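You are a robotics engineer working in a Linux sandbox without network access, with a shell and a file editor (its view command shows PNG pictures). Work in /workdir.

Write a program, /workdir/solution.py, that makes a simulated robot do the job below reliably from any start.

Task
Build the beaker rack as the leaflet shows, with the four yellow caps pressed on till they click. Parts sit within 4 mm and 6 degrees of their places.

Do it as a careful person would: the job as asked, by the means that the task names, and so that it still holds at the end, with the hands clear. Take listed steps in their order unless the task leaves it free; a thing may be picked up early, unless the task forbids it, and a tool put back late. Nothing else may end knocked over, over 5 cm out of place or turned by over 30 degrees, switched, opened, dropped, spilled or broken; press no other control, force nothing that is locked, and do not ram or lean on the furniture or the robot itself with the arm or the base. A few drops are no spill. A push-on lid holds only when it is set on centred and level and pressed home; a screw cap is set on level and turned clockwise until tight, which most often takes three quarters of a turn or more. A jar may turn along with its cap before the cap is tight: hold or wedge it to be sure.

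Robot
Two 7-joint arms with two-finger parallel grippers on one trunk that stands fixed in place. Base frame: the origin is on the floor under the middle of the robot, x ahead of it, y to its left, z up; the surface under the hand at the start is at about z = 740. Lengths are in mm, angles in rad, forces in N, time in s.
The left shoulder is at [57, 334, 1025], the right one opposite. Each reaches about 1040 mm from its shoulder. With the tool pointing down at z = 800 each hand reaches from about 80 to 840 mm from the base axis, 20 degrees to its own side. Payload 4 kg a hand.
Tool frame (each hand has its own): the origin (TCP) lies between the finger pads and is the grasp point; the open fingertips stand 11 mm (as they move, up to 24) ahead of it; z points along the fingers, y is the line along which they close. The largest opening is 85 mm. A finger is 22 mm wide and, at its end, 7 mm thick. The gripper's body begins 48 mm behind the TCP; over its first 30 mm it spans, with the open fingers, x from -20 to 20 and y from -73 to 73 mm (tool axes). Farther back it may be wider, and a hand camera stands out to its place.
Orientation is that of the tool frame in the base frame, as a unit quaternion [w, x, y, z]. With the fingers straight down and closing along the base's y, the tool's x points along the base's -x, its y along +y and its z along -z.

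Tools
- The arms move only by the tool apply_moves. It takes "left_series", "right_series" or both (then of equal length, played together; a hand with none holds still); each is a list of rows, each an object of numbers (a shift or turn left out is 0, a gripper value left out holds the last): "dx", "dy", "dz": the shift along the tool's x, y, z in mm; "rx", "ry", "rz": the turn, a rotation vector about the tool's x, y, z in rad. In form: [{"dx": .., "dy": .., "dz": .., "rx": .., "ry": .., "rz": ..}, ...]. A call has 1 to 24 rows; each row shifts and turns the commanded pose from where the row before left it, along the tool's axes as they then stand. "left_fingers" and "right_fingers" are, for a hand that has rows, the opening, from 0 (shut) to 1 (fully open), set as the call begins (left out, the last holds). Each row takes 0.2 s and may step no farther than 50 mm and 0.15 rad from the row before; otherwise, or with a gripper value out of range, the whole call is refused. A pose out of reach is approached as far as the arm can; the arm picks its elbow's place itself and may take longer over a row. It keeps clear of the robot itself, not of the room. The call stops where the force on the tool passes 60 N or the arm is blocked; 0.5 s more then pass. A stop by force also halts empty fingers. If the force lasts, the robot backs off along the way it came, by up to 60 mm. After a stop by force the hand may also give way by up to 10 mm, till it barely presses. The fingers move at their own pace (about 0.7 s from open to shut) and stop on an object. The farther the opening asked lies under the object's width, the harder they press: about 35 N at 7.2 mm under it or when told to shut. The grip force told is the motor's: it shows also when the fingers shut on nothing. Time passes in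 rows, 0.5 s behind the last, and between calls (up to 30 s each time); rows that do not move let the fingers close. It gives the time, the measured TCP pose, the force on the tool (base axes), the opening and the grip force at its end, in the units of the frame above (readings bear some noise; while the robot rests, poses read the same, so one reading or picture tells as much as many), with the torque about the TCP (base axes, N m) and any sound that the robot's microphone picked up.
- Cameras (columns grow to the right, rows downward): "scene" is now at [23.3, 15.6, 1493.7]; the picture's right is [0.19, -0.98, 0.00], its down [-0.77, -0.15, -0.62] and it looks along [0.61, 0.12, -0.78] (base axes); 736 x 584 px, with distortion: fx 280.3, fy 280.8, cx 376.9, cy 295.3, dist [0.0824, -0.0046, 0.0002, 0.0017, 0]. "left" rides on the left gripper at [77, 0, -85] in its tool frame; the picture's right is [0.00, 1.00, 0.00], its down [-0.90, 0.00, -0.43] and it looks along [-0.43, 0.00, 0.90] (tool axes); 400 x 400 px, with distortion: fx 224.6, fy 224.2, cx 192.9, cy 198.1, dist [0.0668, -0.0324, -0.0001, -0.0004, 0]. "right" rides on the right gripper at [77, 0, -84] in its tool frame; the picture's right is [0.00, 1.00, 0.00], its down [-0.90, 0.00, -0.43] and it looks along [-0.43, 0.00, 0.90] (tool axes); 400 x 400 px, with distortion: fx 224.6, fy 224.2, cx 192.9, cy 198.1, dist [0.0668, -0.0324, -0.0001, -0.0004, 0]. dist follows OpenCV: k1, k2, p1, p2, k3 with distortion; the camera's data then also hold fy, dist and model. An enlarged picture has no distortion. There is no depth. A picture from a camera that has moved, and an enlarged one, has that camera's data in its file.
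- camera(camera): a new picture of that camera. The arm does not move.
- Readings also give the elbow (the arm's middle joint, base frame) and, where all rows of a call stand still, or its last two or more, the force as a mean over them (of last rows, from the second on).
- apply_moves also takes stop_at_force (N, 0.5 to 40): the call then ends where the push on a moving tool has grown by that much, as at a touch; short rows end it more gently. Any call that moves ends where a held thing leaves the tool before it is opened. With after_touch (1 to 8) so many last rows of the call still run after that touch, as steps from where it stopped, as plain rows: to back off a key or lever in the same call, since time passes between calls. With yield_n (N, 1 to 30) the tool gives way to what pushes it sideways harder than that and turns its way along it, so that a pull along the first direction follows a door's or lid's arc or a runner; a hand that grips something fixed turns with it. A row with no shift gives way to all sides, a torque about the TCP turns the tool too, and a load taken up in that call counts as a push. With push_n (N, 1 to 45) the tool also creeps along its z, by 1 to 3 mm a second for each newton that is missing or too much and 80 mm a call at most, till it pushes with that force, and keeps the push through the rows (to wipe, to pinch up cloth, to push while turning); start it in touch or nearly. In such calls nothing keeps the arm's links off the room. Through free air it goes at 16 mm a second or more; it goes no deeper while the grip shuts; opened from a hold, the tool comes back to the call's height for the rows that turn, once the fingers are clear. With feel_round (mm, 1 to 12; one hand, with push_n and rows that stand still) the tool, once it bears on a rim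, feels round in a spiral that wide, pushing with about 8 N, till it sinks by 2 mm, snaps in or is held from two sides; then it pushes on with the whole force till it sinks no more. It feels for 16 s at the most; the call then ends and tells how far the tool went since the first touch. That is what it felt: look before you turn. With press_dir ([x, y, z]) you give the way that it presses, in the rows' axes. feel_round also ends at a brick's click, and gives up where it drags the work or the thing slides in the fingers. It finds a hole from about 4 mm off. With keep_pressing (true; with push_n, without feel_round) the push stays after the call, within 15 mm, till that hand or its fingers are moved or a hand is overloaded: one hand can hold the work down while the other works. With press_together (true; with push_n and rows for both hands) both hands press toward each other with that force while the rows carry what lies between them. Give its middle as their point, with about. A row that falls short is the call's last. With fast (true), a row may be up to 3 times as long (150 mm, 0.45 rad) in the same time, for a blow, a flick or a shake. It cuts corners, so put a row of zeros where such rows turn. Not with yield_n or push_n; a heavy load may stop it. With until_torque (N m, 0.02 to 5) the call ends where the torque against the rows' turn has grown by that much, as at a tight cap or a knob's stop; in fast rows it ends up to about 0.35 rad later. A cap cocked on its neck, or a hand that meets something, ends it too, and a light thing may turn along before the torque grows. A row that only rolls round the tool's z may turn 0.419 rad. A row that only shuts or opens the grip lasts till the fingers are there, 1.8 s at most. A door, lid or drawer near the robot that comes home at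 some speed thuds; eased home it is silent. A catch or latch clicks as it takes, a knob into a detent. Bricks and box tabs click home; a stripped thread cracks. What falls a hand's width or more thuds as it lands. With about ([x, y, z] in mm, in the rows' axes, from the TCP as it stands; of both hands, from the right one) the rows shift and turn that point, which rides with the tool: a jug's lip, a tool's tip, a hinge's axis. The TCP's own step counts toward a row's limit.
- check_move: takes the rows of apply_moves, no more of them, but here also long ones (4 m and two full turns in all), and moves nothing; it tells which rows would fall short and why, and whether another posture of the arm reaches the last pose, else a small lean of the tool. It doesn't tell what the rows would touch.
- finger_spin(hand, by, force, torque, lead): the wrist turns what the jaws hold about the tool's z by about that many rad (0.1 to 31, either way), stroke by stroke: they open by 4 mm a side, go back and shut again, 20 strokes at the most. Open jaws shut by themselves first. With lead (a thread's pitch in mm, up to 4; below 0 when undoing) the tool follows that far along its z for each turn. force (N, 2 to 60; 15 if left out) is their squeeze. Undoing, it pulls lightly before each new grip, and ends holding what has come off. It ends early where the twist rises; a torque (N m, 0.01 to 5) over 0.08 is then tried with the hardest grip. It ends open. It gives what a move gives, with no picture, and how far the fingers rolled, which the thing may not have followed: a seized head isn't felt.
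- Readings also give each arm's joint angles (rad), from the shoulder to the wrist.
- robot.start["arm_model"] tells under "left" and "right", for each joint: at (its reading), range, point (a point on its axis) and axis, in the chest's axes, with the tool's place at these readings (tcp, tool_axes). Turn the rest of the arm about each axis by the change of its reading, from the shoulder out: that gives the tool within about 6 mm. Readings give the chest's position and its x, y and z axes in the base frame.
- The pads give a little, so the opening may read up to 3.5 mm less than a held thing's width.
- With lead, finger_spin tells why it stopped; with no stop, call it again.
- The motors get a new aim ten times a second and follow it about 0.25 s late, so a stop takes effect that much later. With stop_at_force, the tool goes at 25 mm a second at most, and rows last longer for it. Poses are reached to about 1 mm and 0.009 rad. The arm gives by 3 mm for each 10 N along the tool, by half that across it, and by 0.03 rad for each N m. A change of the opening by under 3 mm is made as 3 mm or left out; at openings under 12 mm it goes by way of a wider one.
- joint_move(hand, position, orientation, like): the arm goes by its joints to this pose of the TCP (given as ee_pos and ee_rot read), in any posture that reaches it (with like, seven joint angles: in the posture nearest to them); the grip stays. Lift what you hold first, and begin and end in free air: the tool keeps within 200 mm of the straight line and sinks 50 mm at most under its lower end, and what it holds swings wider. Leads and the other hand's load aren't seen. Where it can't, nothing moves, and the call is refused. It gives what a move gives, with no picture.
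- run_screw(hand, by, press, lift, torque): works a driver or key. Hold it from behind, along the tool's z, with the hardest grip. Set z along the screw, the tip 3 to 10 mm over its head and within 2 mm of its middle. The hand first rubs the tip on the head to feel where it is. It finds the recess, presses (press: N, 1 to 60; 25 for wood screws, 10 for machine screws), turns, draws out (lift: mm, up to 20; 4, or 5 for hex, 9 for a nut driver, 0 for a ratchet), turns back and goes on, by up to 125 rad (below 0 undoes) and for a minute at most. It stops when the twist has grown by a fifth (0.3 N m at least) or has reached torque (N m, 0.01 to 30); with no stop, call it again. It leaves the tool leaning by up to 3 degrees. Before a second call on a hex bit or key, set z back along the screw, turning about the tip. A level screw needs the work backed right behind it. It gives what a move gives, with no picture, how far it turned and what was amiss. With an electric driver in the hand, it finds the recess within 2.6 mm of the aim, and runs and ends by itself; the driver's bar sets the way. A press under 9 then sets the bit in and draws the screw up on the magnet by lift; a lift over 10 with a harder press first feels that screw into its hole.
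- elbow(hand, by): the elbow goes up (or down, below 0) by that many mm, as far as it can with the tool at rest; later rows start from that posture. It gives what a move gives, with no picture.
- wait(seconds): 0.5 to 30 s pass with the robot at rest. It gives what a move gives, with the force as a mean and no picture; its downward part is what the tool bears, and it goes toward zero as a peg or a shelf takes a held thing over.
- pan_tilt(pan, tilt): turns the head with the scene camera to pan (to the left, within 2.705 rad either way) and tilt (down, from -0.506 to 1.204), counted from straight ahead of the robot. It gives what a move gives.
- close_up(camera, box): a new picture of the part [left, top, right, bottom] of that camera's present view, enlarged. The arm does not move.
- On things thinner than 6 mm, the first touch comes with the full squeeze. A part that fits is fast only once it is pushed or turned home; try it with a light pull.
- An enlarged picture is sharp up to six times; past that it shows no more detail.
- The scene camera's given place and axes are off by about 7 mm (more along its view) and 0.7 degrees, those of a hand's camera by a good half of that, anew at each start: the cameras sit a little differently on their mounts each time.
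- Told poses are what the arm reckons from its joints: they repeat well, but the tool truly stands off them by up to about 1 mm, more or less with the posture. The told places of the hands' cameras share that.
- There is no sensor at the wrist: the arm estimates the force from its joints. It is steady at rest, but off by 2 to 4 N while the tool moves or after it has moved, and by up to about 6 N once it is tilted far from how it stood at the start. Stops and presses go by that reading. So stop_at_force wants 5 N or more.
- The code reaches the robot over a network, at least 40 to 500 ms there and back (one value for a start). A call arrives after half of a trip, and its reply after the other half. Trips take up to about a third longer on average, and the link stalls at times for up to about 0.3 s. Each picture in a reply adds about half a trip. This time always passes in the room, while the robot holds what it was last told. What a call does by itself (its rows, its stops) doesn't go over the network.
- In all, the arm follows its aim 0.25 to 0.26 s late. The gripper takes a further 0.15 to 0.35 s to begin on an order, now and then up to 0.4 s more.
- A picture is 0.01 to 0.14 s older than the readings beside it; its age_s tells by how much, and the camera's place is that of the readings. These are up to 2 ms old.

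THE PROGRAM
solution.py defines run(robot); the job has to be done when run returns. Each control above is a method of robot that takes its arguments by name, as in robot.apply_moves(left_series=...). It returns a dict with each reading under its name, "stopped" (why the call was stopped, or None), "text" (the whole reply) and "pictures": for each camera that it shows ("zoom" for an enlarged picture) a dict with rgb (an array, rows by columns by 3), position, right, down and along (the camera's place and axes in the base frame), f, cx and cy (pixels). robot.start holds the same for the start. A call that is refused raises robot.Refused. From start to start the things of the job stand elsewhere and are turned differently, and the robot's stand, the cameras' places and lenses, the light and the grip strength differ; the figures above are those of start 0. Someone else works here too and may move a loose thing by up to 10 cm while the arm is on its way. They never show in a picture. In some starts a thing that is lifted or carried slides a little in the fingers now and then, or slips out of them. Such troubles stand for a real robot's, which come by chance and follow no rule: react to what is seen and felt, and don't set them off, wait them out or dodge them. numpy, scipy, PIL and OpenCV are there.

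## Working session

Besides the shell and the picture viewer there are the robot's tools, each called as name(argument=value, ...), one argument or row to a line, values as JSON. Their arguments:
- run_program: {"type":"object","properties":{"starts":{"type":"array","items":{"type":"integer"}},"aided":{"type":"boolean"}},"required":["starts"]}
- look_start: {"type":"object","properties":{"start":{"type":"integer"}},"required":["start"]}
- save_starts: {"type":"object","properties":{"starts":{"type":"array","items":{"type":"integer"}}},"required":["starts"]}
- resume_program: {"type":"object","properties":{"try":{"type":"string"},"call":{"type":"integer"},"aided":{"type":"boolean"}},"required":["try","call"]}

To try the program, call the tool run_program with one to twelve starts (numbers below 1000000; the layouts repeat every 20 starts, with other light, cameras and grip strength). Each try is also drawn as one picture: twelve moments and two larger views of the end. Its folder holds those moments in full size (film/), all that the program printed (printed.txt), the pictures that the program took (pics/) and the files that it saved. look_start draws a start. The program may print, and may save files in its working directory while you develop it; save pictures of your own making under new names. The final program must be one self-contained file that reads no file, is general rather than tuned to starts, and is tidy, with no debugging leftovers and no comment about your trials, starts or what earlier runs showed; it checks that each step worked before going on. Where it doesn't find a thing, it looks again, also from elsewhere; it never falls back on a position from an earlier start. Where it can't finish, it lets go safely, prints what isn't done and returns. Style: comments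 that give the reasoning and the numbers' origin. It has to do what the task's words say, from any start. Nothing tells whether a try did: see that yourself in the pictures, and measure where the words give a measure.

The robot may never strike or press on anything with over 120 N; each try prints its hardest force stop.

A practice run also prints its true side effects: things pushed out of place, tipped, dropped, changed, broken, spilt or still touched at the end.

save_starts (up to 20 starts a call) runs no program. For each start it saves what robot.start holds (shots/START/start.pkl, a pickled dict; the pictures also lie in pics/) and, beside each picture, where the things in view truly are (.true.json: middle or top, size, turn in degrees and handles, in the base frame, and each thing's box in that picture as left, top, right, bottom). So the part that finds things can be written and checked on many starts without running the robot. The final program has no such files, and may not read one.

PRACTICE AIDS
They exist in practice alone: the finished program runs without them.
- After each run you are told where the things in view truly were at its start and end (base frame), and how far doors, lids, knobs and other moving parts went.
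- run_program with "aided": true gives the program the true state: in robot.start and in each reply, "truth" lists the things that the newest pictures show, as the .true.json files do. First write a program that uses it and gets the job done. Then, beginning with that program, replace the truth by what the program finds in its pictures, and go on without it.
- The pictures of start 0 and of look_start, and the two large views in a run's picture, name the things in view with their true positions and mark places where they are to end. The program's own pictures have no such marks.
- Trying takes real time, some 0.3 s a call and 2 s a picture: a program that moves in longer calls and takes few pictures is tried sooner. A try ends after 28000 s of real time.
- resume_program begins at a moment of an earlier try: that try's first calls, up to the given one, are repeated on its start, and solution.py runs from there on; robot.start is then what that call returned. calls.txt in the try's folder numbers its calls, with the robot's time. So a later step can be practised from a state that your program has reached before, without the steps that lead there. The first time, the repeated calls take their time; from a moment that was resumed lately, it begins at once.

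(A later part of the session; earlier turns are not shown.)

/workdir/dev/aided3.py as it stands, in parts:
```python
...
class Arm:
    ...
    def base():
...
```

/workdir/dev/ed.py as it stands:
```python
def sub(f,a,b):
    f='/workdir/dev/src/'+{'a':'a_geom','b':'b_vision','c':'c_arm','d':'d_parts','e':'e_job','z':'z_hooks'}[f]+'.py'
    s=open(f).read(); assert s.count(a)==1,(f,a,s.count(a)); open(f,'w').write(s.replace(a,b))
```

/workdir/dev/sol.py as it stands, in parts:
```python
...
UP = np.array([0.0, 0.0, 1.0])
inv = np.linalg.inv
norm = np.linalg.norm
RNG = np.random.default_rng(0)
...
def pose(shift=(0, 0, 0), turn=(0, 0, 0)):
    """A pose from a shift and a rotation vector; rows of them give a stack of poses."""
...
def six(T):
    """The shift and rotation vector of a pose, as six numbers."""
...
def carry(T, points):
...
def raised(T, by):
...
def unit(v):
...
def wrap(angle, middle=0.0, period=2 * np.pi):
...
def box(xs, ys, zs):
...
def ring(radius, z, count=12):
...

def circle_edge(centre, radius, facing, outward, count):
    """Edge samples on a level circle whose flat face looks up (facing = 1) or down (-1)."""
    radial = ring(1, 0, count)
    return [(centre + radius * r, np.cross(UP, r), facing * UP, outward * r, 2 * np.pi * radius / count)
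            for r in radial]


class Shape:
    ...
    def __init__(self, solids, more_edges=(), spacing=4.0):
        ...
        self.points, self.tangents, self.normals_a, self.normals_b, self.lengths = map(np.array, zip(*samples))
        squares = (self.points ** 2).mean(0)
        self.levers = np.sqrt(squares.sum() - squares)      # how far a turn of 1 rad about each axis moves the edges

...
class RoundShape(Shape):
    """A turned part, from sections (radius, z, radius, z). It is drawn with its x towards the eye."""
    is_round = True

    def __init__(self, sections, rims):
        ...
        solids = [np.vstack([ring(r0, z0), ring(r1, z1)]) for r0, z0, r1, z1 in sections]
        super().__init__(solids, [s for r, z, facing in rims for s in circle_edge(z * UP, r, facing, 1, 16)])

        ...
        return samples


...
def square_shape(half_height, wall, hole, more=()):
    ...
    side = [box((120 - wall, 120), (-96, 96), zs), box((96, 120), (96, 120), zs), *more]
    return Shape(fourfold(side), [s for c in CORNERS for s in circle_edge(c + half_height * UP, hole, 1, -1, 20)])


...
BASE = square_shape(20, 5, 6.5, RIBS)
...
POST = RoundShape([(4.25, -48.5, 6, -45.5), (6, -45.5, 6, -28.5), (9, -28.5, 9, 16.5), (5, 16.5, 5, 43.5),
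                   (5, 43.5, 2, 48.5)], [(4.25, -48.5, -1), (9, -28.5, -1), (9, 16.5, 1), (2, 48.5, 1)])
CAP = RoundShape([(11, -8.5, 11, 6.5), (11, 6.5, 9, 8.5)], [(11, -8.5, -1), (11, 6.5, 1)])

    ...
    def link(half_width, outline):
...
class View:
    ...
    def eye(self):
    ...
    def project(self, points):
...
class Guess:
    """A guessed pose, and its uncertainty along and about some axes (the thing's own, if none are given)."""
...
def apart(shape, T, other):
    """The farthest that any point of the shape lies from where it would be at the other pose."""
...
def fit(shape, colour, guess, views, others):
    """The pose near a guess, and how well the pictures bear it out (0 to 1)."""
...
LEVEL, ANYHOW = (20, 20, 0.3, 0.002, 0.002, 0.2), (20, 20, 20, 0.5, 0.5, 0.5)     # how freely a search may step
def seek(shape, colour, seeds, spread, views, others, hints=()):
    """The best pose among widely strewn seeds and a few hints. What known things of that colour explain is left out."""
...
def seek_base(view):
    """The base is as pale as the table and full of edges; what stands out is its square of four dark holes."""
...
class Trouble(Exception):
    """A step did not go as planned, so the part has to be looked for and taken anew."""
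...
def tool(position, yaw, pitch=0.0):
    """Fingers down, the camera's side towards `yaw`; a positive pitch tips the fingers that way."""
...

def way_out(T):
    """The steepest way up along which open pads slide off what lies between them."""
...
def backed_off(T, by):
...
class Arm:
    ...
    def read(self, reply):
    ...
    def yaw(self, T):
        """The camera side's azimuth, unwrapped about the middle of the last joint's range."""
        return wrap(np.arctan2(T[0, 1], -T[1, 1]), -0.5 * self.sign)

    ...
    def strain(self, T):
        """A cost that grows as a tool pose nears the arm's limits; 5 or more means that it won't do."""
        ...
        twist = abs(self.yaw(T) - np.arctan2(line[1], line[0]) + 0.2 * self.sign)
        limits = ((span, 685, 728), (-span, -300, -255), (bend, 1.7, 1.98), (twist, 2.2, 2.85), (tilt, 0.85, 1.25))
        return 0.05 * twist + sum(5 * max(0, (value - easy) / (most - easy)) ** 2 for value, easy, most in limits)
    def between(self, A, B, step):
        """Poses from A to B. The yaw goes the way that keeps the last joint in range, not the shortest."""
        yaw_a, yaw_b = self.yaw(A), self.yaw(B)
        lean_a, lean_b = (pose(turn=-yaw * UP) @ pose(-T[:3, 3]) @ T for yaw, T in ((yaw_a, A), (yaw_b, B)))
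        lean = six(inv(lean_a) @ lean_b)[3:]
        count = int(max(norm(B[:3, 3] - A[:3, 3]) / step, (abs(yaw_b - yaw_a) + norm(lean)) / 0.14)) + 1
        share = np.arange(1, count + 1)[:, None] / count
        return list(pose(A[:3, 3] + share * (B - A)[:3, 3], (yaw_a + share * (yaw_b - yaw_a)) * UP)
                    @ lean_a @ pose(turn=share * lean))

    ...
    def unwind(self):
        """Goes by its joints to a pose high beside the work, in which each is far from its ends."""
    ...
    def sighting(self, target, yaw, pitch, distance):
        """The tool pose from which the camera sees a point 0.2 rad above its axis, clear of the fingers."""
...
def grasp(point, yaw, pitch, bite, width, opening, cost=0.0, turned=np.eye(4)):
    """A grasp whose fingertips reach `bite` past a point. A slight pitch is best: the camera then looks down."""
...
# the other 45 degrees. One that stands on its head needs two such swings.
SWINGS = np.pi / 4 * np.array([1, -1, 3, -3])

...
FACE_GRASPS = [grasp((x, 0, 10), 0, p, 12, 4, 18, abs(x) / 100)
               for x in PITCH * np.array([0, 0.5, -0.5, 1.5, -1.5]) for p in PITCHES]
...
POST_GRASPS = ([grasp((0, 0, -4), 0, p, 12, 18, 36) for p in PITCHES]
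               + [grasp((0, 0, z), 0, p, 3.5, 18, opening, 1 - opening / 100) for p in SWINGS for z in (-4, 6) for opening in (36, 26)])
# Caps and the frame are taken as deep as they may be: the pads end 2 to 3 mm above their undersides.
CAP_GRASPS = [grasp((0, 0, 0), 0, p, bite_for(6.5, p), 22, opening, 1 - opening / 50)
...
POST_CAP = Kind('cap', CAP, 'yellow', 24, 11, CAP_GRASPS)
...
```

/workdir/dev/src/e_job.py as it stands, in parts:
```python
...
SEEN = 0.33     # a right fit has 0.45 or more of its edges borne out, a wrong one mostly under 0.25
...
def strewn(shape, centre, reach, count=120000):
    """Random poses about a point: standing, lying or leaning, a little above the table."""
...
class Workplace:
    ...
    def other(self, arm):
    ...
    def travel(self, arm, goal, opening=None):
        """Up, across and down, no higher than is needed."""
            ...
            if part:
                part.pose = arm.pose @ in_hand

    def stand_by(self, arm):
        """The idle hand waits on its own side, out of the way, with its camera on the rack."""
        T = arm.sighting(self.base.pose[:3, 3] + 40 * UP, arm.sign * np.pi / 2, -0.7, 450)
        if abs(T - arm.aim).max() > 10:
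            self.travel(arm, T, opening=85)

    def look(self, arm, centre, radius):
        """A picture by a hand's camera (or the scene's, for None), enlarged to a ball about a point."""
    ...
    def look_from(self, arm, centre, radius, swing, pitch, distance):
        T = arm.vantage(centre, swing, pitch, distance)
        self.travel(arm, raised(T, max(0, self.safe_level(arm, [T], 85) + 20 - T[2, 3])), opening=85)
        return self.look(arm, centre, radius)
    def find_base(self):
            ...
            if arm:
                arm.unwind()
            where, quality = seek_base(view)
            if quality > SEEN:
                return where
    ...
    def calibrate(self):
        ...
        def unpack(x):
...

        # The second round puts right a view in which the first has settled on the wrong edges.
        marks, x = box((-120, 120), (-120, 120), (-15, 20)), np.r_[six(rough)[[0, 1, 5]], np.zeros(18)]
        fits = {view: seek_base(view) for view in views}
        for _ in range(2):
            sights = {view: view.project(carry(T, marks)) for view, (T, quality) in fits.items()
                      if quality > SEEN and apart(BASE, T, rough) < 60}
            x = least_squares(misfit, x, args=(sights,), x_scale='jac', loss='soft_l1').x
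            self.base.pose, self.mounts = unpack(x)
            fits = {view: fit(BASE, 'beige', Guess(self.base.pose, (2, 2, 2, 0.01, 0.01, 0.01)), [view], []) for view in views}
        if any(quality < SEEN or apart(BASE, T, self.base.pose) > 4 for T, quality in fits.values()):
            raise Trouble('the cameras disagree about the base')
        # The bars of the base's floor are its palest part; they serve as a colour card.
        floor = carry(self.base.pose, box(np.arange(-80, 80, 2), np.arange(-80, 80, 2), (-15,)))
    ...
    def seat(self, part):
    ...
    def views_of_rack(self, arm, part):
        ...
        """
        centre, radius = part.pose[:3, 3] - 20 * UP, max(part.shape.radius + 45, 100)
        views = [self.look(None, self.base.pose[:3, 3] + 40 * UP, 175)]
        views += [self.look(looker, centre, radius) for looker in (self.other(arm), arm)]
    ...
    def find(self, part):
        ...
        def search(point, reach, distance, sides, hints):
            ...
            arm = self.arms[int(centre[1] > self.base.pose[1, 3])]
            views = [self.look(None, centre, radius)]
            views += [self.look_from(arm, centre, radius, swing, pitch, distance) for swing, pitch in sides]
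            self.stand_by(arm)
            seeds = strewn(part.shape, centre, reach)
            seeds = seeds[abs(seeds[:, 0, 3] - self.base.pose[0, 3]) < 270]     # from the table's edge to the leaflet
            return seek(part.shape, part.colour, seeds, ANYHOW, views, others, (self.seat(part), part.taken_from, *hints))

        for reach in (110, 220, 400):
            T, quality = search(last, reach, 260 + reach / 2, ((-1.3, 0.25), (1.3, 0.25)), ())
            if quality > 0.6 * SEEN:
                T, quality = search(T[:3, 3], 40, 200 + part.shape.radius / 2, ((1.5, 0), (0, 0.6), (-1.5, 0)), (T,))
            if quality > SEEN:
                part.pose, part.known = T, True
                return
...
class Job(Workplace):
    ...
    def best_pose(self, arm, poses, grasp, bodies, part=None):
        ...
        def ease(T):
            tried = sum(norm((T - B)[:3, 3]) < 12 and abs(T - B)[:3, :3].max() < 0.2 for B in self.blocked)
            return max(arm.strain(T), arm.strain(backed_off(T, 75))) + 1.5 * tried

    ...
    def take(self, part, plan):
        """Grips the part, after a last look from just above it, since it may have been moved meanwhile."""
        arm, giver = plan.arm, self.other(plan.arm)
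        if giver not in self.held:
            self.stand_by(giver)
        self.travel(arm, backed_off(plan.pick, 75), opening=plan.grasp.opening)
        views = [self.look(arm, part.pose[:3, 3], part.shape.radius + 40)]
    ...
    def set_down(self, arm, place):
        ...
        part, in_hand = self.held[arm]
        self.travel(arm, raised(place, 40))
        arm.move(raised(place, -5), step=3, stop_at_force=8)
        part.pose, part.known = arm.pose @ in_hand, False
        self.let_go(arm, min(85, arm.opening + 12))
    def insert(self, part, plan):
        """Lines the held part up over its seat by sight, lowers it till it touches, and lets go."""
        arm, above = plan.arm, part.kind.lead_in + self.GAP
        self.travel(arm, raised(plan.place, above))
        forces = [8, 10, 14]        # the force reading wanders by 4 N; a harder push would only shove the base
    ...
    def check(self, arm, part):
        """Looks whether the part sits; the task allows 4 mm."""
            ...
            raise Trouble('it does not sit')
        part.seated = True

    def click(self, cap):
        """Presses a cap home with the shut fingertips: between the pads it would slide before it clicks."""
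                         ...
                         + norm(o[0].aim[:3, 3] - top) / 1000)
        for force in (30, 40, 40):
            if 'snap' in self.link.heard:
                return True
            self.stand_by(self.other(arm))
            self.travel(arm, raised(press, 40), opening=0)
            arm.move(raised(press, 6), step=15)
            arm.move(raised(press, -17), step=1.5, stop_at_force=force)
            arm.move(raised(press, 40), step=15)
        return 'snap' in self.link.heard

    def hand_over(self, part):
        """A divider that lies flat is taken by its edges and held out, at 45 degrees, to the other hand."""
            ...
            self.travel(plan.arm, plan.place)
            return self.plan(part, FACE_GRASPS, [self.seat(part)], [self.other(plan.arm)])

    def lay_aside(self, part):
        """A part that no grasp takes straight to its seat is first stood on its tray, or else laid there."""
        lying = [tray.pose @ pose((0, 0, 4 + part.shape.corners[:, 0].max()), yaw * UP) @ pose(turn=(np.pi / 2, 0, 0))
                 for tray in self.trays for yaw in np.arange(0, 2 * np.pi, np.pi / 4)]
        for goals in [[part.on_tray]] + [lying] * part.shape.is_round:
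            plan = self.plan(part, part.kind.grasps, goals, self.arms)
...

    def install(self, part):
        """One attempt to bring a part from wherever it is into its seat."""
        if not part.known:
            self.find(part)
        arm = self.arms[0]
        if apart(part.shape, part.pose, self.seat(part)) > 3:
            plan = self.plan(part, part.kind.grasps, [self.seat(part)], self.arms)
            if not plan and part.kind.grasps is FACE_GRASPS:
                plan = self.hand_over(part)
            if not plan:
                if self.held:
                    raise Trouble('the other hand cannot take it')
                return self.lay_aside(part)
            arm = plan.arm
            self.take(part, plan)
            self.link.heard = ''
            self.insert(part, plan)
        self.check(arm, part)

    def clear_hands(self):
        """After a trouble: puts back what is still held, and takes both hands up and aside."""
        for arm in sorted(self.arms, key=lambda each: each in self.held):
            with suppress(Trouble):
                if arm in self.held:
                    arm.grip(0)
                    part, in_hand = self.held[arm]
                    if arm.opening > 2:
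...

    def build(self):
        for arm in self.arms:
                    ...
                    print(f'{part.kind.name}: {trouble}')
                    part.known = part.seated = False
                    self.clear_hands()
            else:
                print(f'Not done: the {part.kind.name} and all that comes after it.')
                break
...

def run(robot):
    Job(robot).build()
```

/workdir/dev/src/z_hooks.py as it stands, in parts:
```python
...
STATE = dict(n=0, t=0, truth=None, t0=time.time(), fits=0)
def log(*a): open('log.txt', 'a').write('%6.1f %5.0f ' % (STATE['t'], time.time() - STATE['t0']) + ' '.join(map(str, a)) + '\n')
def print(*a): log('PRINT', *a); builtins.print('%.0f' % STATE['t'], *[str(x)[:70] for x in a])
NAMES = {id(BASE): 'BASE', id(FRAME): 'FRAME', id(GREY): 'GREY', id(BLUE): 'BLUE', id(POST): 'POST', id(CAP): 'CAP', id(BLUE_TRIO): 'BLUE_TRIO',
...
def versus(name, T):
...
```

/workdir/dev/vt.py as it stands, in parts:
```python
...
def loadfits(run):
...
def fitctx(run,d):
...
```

```bash
cd /workdir/dev && python - <<'EOF'
from ed import sub
# --- cap model
sub('a','''def circle_edge(centre, radius, facing, outward, count):
    """Edge samples on a level circle whose flat face looks up (facing = 1) or down (-1)."""
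    radial = ring(1, 0, count)
    return [(centre + radius * r, np.cross(UP, r), facing * UP, outward * r, 2 * np.pi * radius / count)
            for r in radial]
''','''def circle_edge(centre, radius, faces, count):
    """Edge samples on a level circle. Its two faces look out (0), up (90), in (180) or down (-90 degrees)."""
    return [(centre + radius * r, np.cross(UP, r), *(np.cos(a) * r + np.sin(a) * UP for a in np.radians(faces)),
             2 * np.pi * radius / count) for r in ring(1, 0, count)]
''')
sub('a','''    """A turned part, from sections (radius, z, radius, z). It is drawn with its x towards the eye."""''','''    """A turned part, from sections (radius, z, radius, z) and visible circles. It is drawn with its x towards the eye."""''')
sub('a',"[s for r, z, facing in rims for s in circle_edge(z * UP, r, facing, 1, 16)]","[s for r, z, *faces in rims for s in circle_edge(z * UP, r, faces, 16)]")
sub('a',"circle_edge(c + half_height * UP, hole, 1, -1, 20)","circle_edge(c + half_height * UP, hole, (90, 180), 20)")
sub('a',"[(4.25, -48.5, -1), (9, -28.5, -1), (9, 16.5, 1), (2, 48.5, 1)])","[(4.25, -48.5, 0, -90), (9, -28.5, 0, -90), (9, 16.5, 0, 90), (2, 48.5, 0, 90)])")
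sub('a',"CAP = RoundShape([(11, -8.5, 11, 6.5), (11, 6.5, 9, 8.5)], [(11, -8.5, -1), (11, 6.5, 1)])",
'''# Only the hole, a seam and the chamfer tell a cap's top from its underside.
CAP = RoundShape([(11, -8.5, 11, 6.5), (11, 6.5, 9, 8.5)],
                 [(5.4, -8.5, -90, -90), (11, -8.5, 0, -90), (11, 3.5, 0, 0), (11, 6.5, 0, 45), (9, 8.5, 45, 90)])''')
# --- path
sub('c','''def way_out(T):''','''def lean(T):
    """The rotation vector that takes straight down to the tool's z."""
    axis = np.array([T[1, 2], -T[0, 2], 0])
    return unit(axis) * np.arctan2(norm(axis), -T[2, 2])


def way_out(T):''')
sub('c','''        """The camera side's azimuth, unwrapped about the middle of the last joint's range."""
        return wrap(np.arctan2(T[0, 1], -T[1, 1]), -0.5 * self.sign)''','''        """The camera side's azimuth once the lean is taken out, unwrapped about the middle of the last joint's range."""
        x, y, _ = T[:3, 1] - T[2, 1] / (1 - T[2, 2] + 1e-9) * (UP - T[:3, 2])
        return wrap(np.arctan2(x, -y), -0.5 * self.sign)''')
sub('c','''        yaw_a, yaw_b = self.yaw(A), self.yaw(B)
        lean_a, lean_b = (pose(turn=-yaw * UP) @ pose(-T[:3, 3]) @ T for yaw, T in ((yaw_a, A), (yaw_b, B)))
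        lean = six(inv(lean_a) @ lean_b)[3:]
        count = int(max(norm(B[:3, 3] - A[:3, 3]) / step, (abs(yaw_b - yaw_a) + norm(lean)) / 0.14)) + 1
        share = np.arange(1, count + 1)[:, None] / count
        return list(pose(A[:3, 3] + share * (B - A)[:3, 3], (yaw_a + share * (yaw_b - yaw_a)) * UP)
                    @ lean_a @ pose(turn=share * lean))''','''        a, b = (np.r_[T[:3, 3], lean(T), self.yaw(T)] for T in (A, B))
        count = int(max(norm((b - a)[:3]) / step, (norm((b - a)[3:6]) + abs(b - a)[6]) / 0.14)) + 1     # rows turn 0.15 at most
        return [pose(v[:3], v[3:6]) @ tool((0, 0, 0), v[6]) for v in np.linspace(a, b, count + 1)[1:]]''')
sub('c',"(bend, 1.7, 1.98)","(bend, 1.6, 1.92)")
sub('d',"SWINGS = np.pi / 4 * np.array([1, -1, 3, -3])","SWINGS = np.radians([45, -45, 60, -60, 90, -90, 135, -135])")
sub('d','''for z in (-4, 6) for opening in (36, 26)])''','''for z in (-4, 6) for opening in (36, 26)]
               + [grasp((0, 0, z), 0, p, 3.5, width, 26, 1.2) for p in (0, 0.4, -0.4, *SWINGS) for z, width in ((33, 10), (-38, 12))])''')
sub('e',"max(arm.strain(T), arm.strain(backed_off(T, 75))) + 1.5 * tried","max(arm.strain(T), arm.strain(raised(T, max(75, 930 - T[2, 3])))) + 1.5 * tried")
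# --- stand-by
sub('e','''    def stand_by(self, arm):
        """The idle hand waits on its own side, out of the way, with its camera on the rack."""
        T = arm.sighting(self.base.pose[:3, 3] + 40 * UP, arm.sign * np.pi / 2, -0.7, 450)
        if abs(T - arm.aim).max() > 10:
            self.travel(arm, T, opening=85)
''','''    def stand_by(self, arm, *coming):
        """The idle hand waits on its own side with its camera on the rack; farther out if the other hand comes there."""
        T = arm.sighting(self.base.pose[:3, 3] + 40 * UP, arm.sign * np.pi / 2, -0.7, 450)
        if any(arm.sign * (each - self.base.pose)[1, 3] > 150 for each in (self.other(arm).aim, *coming)):
            T = pose((-150, 220 * arm.sign, 0)) @ T
        if abs(T - arm.aim).max() > 10:
            self.travel(arm, T, opening=85)

    def approach(self, arm, goal, opening=None):
        """Travels once the other hand is out of the way."""
        if self.base and self.other(arm) not in self.held:
            self.stand_by(self.other(arm), goal)
        self.travel(arm, goal, opening)
''')
sub('e',"        self.travel(arm, raised(T, max(0, self.safe_level","        self.approach(arm, raised(T, max(0, self.safe_level")
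sub('e','''        if giver not in self.held:
            self.stand_by(giver)
        self.travel(arm, backed_off(plan.pick, 75)''','''        self.approach(arm, backed_off(plan.pick, 75)''')
sub('e',"        self.travel(arm, raised(place, 40))","        self.approach(arm, raised(place, 40))")
sub('e',"        self.travel(arm, raised(plan.place, above))","        self.approach(arm, raised(plan.place, above))")
sub('e','''        for force in (30, 40, 40):
            if 'snap' in self.link.heard:
                return True
            self.stand_by(self.other(arm))
            self.travel(arm, raised(press, 40), opening=0)
            arm.move(raised(press, 6), step=15)
            arm.move(raised(press, -17), step=1.5, stop_at_force=force)''','''        for depth, force in ((17, 30), (25, 40), (33, 40)):     # the arm gives by 3 mm or more for each 10 N
            if 'snap' in self.link.heard:
                return True
            self.approach(arm, raised(press, 40), opening=0)
            arm.move(raised(press, 6), step=15)
            arm.move(raised(press, -depth), step=1.5, stop_at_force=force)''')
sub('e','''        centre, radius = part.pose[:3, 3] - 20 * UP, max(part.shape.radius + 45, 100)
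''','''        self.stand_by(self.other(arm))
        centre, radius = part.pose[:3, 3] - 20 * UP, max(part.shape.radius + 45, 100)
''')
# --- find
sub('e','''            views = [self.look(None, centre, radius)]
            views += [self.look_from(arm, centre, radius, swing, pitch, distance) for swing, pitch in sides]
            self.stand_by(arm)
''','''            views = [self.look_from(arm, centre, radius, swing, pitch, distance) for swing, pitch in sides]
            self.stand_by(arm)
            views.append(self.look(None, centre, radius))
''')
sub('e','''            return seek(part.shape, part.colour, seeds, ANYHOW, views, others, (self.seat(part), part.taken_from, *hints))
''','''            T, _ = seek(part.shape, part.colour, seeds, ANYHOW, views, others, (self.seat(part), part.taken_from, *hints))
            # Upside down, each part has nearly the same outline; only a close fit tells the two apart.
            return max((fit(part.shape, part.colour, Guess(T @ flip, np.r_[2, 2, 4, 2 / part.shape.levers]), views, others)
                        for flip in (np.eye(4), part.shape.flip)), key=lambda option: option[1])
''')
sub('e',"((-1.3, 0.25), (1.3, 0.25))","((-1.3, -0.1), (1.3, -0.1))")
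sub('e',"((1.5, 0), (0, 0.6), (-1.5, 0))","((1.5, -0.35), (0, 0.6), (-1.5, -0.35))")
sub('a','''        squares = (self.points ** 2).mean(0)
        self.levers''','''        self.flip = pose(2 * self.points[:, 2].mean() * UP, (np.pi, 0, 0))      # turns it over on the spot
        squares = (self.points ** 2).mean(0)
        self.levers''')
sub('e','''        lying = [tray.pose @ pose((0, 0, 4 + part.shape.corners[:, 0].max()), yaw * UP) @ pose(turn=(np.pi / 2, 0, 0))
                 for tray in self.trays for yaw in np.arange(0, 2 * np.pi, np.pi / 4)]
''','''        tray = min(self.trays, key=lambda each: norm((each.pose - part.pose)[:3, 3]))
        lying = [tray.pose @ pose((0, 0, 4 + part.shape.corners[:, 0].max()), (roll, 0, 0)) for roll in (np.pi / 2, -np.pi / 2)]
''')
# --- calibration
sub('e','''        # The second round puts right a view in which the first has settled on the wrong edges.
        marks, x = box((-120, 120), (-120, 120), (-15, 20)), np.r_[six(rough)[[0, 1, 5]], np.zeros(18)]
        fits = {view: seek_base(view) for view in views}
        for _ in range(2):
            sights = {view: view.project(carry(T, marks)) for view, (T, quality) in fits.items()
                      if quality > SEEN and apart(BASE, T, rough) < 60}
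            x = least_squares(misfit, x, args=(sights,), x_scale='jac', loss='soft_l1').x
            self.base.pose, self.mounts = unpack(x)
            fits = {view: fit(BASE, 'beige', Guess(self.base.pose, (2, 2, 2, 0.01, 0.01, 0.01)), [view], []) for view in views}
        if any(quality < SEEN or apart(BASE, T, self.base.pose) > 4 for T, quality in fits.values()):
            raise Trouble('the cameras disagree about the base')
''','''        def refit(view, near):
            axes = pose(near[:3, 3], six(view.camera)[3:])      # one picture tells least about the distance
            return fit(BASE, 'beige', Guess(near, (3, 3, 9, 0.015, 0.015, 0.01), axes), [view], [])

        # The later rounds put right a view in which the first has settled on the wrong edges.
        marks, x = box((-120, 120), (-120, 120), (-15, 20)), np.r_[six(rough)[[0, 1, 5]], np.zeros(18)]
        fits = {view: refit(view, seek_base(view)[0]) for view in views}
        for _ in range(4):
            sights = {view: view.project(carry(T, marks)) for view, (T, quality) in fits.items()
                      if quality > SEEN and apart(BASE, T, rough) < 60}
            x = least_squares(misfit, x, args=(sights,), x_scale='jac', loss='soft_l1').x
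            self.base.pose, self.mounts = unpack(x)
            fits = {view: refit(view, self.base.pose) for view in views}
            if all(quality > SEEN + 0.15 and apart(BASE, T, self.base.pose) < 4 for T, quality in fits.values()):
                break
        else:
            raise Trouble('the cameras disagree about the base')
''')
s=open('src/e_job.py').read()
i=s.index("    def install(self, part):"); j=s.index("    def clear_hands")
s=s[:i]+'''    def install(self, part):
        """Brings a part from wherever it is into its seat."""
        for _ in range(4):      # a part on its head is laid down, stood up and only then set in
            if not part.known:
                self.find(part)
            part.known = part.seated = False
            arm = self.arms[0]
            if apart(part.shape, part.pose, self.seat(part)) > 3:
                plan = self.plan(part, part.kind.grasps, [self.seat(part)], self.arms)
                if not plan and part.kind.grasps is FACE_GRASPS:
                    plan = self.hand_over(part)
                if not plan:
                    self.lay_aside(part)
                    continue
                arm, self.link.heard = plan.arm, ''
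                self.take(part, plan)
                self.insert(part, plan)
            self.check(arm, part)
            if part.kind is POST_CAP:
                self.click(part)
            return
        raise Trouble('it does not come to lie well')

'''+s[j:]
i=s.index("    def build(self):"); j=s.index("def run(robot)")
s=s[:i]+'''    def persist(self, name, step, *arguments):
        """Tries a step till it works, and clears the hands after each trouble."""
        for _ in range(self.ATTEMPTS):
            try:
                step(*arguments)
                return True
            except Trouble as trouble:
                print(f'{name}: {trouble}')
                self.clear_hands()
        return False

    def build(self):
        self.clear_hands()
        if not (self.persist('base', self.calibrate) and self.persist('trays', self.survey)):
            print('Not done: the kit was not found, so nothing is built.')
            return
        for number, part in enumerate(self.parts):
            if not self.persist(part.kind.name, self.install, part):
                print('Not done:', ', '.join(left.kind.name for left in self.parts[number:]))
                return
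        self.clear_hands()
        print('The rack is built.')


'''+s[j:]
open('src/e_job.py','w').write(s)
sub('e','''            if 'snap' in self.link.heard:
                return True
''','''            if 'snap' in self.link.heard:
                return
''')
sub('e','''        return 'snap' in self.link.heard
''','''        if 'snap' not in self.link.heard:
            raise Trouble('it does not click')
''')
sub('e','''            return self.plan(part, FACE_GRASPS, [self.seat(part)], [self.other(plan.arm)])
''','''            plan = self.plan(part, FACE_GRASPS, [self.seat(part)], [self.other(plan.arm)])
            if not plan:
                raise Trouble('the other hand cannot take it')
            return plan
''')
sub('e','''                arm.unwind()
                self.stand_by(arm)
''','''                arm.unwind()
''')
sub('e','''            with suppress(Trouble):
                arm.move(raised(arm.aim, max(0, 1000 - arm.aim[2, 3])))
''','''            with suppress(Trouble):
                if arm.aim[2, 3] < 960:     # a move by the joints may sink 50 mm, and the rack is 863 high
                    arm.move(raised(arm.aim, 960 - arm.aim[2, 3]))
''')
sub('e',"part.pose, part.known = arm.pose @ in_hand, False","part.pose = arm.pose @ in_hand")
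sub('e',"part.pose, part.known = T, True","part.pose = T")
sub('e',"            part.known = part.seated = False\n","            part.known = False      # till it is seen in its seat\n")
sub('e',"        part.seated = True\n","        part.known = part.seated = True\n")
sub('e','''            if not part.known:
                self.find(part)
''','''            part.seated = False
            if not part.known:
                self.find(part)
''')
sub('z',"def print(*a): log('PRINT', *a); builtins.print('%.0f' % STATE['t'], *[str(x)[:70] for x in a])","def print(*a): log('PRINT', *a)")
EOF
cat > drop.py <<'EOF'

# staged drops
_move = Arm.move
DROP = dict(rng=None, n={})
def move(self, *goals, step=40.0, opening=None, **options):
    job = STATE['job']
    if self in job.held and step == 30 and traceback.extract_stack()[-4].name == 'insert':
        part = job.held[self][0]; k = job.parts.index(part)
        if DROP['rng'] is None: DROP['rng'] = np.random.default_rng(int(job.base.pose[0, 3] * 7 + job.base.pose[1, 3]) + SEED)
        if k in WHICH and DROP['n'].get(k, 0) < 1 and DROP['rng'].random() < CHANCE:
            DROP['n'][k] = 1
            path = [self.aim]
            for goal in goals: path += self.between(path[-1], goal, step)
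            cut = int(DROP['rng'].uniform(0.3, 0.9) * len(path))
            _move(self, *path[1:cut], step=31)
            _move(self, *path[cut:cut + 6], step=31, opening=self.opening + 8)
            log('STAGED DROP', k, cut, len(path), path[cut][:3, 3])
            raise Trouble('staged drop')
    return _move(self, *goals, step=step, opening=opening, **options)
Arm.move = move
_find = Job.find
def find(self, part):
    try: return _find(self, part)
    finally:
        c = [x for x in STATE['truth'] if x['name'] == TN[NAMES[id(part.shape)]]]
        log('FOUND', desc(part.pose), versus(NAMES[id(part.shape)], part.pose))
Job.find = find
_persist = Job.persist
def persist(self, *a):
    if not _persist(self, *a): log('GAVE UP', a[0])
    return True
Job.persist = persist
Job.ATTEMPTS = 5
EOF
echo "WHICH=range(15); CHANCE=0.45; SEED=1" > /tmp/cfg.py
cat > t19.py <<'EOF'
from vt import *
class L: start=pickle.load(open('/workdir/shots/0/start.pkl','rb'))
a=Arm(L,'left')
for k in range(5):
    A=pose(RNG.normal(size=3)*100,[*RNG.normal(size=2)*.5,0])@tool((0,0,0),RNG.uniform(-2,2)); B=pose(RNG.normal(size=3)*100,[*RNG.normal(size=2)*.5,0])@tool((0,0,0),RNG.uniform(-2,2))
    P=[A]+a.between(A,B,40); print(abs(P[-1]-B).max(),max(norm(six(inv(p)@q)[3:]) for p,q in zip(P,P[1:])))
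for run in ('017_start14','017_start18'):
    F=loadfits(run)
    for k,d in F.items():
        if d['kind']=='seek' and d['shape']=='CAP':
            sh,vs,ot=fitctx(run,d); T,q=seek(CAP,'yellow',strewn(CAP,d['args'][1],2*d['args'][2],40000),ANYHOW,vs,ot)
            r=[fit(CAP,'yellow',Guess(T@f,np.r_[2,2,4,2/CAP.levers]),vs,ot) for f in (np.eye(4),CAP.flip)]
            c=min((x for x in d['truth'] if x['name']=='post cap'),key=lambda x:norm(T[:3,3]-x['centre']))
            print(k,len(vs),c['tilt'],[(round(float(q),2),int(np.degrees(np.arccos(T[2,2]))),T[:3,2].round(1).tolist(),round(float(norm(T[:3,3]-c['centre'])),1)) for T,q in r])
EOF
python t19.py
```

```text
5.567973859754716e-11 0.11661430612830215
5.0393911266155555e-11 0.09753577086076798
6.051492640324341e-12 0.0991423441489745
3.635858281114679e-11 0.0903438953775104
5.696754179496111e-11 0.12441804775242597
147 3 0 [(0.75, 3, [-0.1, 0.0, 1.0], 1.0), (0.62, 175, [0.1, -0.0, -1.0], 2.3)]
148 4 0 [(0.75, 0, [-0.0, 0.0, 1.0], 1.1), (0.6, 179, [0.0, 0.0, -1.0], 1.7)]
149 3 0 [(0.63, 176, [0.1, 0.0, -1.0], 3.3), (0.76, 0, [-0.0, -0.0, 1.0], 0.5)]
150 4 0 [(0.71, 0, [-0.0, 0.0, 1.0], 0.9), (0.57, 179, [0.0, -0.0, -1.0], 1.8)]
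152 3 86 [(0.41, 4, [0.1, 0.1, 1.0], 7.7), (0.45, 177, [-0.0, -0.0, -1.0], 8.3)]
153 4 86 [(0.22, 11, [0.2, -0.1, 1.0], 1.3), (0.25, 174, [0.0, 0.1, -1.0], 1.4)]
154 3 86 [(0.57, 4, [0.0, 0.1, 1.0], 2.2), (0.55, 176, [0.0, -0.0, -1.0], 2.1)]
155 4 86 [(0.24, 2, [-0.0, -0.0, 1.0], 1.1), (0.3, 174, [-0.0, 0.1, -1.0], 4.2)]
156 3 86 [(0.77, 1, [0.0, -0.0, 1.0], 3.5), (0.63, 176, [-0.1, 0.0, -1.0], 3.8)]
157 4 86 [(0.29, 13, [0.1, -0.2, 1.0], 3.6), (0.26, 169, [-0.1, 0.2, -1.0], 1.0)]
158 3 86 [(0.6, 87, [-0.7, 0.7, 0.0], 0.3), (0.47, 93, [0.7, -0.7, -0.1], 2.2)]
159 4 86 [(0.38, 104, [0.6, -0.7, -0.2], 2.8), (0.51, 86, [-0.7, 0.7, 0.1], 1.0)]
160 3 86 [(0.62, 91, [-0.7, 0.7, -0.0], 0.5), (0.5, 87, [0.7, -0.7, 0.0], 1.8)]
161 4 86 [(0.28, 5, [-0.1, -0.1, 1.0], 1.9), (0.31, 171, [0.1, 0.0, -1.0], 1.7)]
162 3 86 [(0.52, 91, [0.7, -0.7, -0.0], 2.6), (0.65, 87, [-0.7, 0.7, 0.0], 0.5)]
163 4 86 [(0.3, 6, [-0.1, -0.1, 1.0], 1.8), (0.31, 172, [0.1, 0.0, -1.0], 2.9)]
164 3 86 [(0.35, 3, [-0.1, -0.0, 1.0], 1.7), (0.38, 167, [-0.1, 0.2, -1.0], 1.0)]
165 4 86 [(0.34, 93, [0.7, -0.7, -0.1], 2.6), (0.58, 86, [-0.7, 0.7, 0.1], 0.8)]
190 3 0 [(0.74, 2, [-0.0, -0.0, 1.0], 2.7), (0.57, 173, [0.1, 0.1, -1.0], 0.6)]
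191 4 0 [(0.65, 0, [-0.0, -0.0, 1.0], 2.1), (0.51, 179, [-0.0, -0.0, -1.0], 1.2)]
193 3 90 [(0.43, 174, [-0.1, 0.0, -1.0], 2.7), (0.39, 5, [0.1, 0.0, 1.0], 1.8)]
194 3 90 [(0.33, 7, [0.1, -0.1, 1.0], 2.2), (0.41, 176, [0.0, 0.1, -1.0], 5.0)]
195 4 90 [(0.26, 10, [0.2, -0.1, 1.0], 0.6), (0.3, 164, [-0.2, 0.2, -1.0], 1.0)]
196 3 90 [(0.46, 5, [-0.1, -0.0, 1.0], 1.0), (0.5, 177, [-0.0, 0.0, -1.0], 4.0)]
197 4 90 [(0.27, 11, [0.2, -0.1, 1.0], 0.7), (0.28, 170, [-0.2, 0.0, -1.0], 1.6)]
219 3 180 [(0.82, 179, [-0.0, 0.0, -1.0], 2.2), (0.58, 2, [0.0, 0.0, 1.0], 4.3)]
220 4 180 [(0.61, 179, [0.0, -0.0, -1.0], 1.6), (0.43, 0, [-0.0, 0.0, 1.0], 3.8)]
222 3 90 [(0.42, 176, [-0.0, -0.0, -1.0], 2.1), (0.38, 4, [0.1, -0.0, 1.0], 1.2)]
223 4 90 [(0.28, 170, [-0.2, 0.1, -1.0], 2.4), (0.27, 2, [0.1, 0.0, 1.0], 1.3)]
224 3 90 [(0.6, 89, [0.5, -0.8, 0.0], 2.1), (0.53, 92, [-0.5, 0.8, -0.0], 3.5)]
225 4 90 [(0.52, 85, [0.5, -0.8, 0.1], 1.2), (0.36, 99, [-0.5, 0.8, -0.2], 1.6)]
226 3 90 [(0.47, 5, [-0.1, -0.0, 1.0], 2.8), (0.46, 176, [0.0, 0.0, -1.0], 5.9)]
227 4 90 [(0.55, 85, [0.5, -0.8, 0.1], 1.1), (0.39, 92, [-0.5, 0.9, -0.0], 3.0)]
244 3 180 [(0.78, 179, [-0.0, 0.0, -1.0], 2.3), (0.55, 3, [0.1, 0.0, 1.0], 4.8)]
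245 4 180 [(0.63, 179, [-0.0, -0.0, -1.0], 1.3), (0.46, 0, [-0.0, 0.0, 1.0], 3.6)]
```

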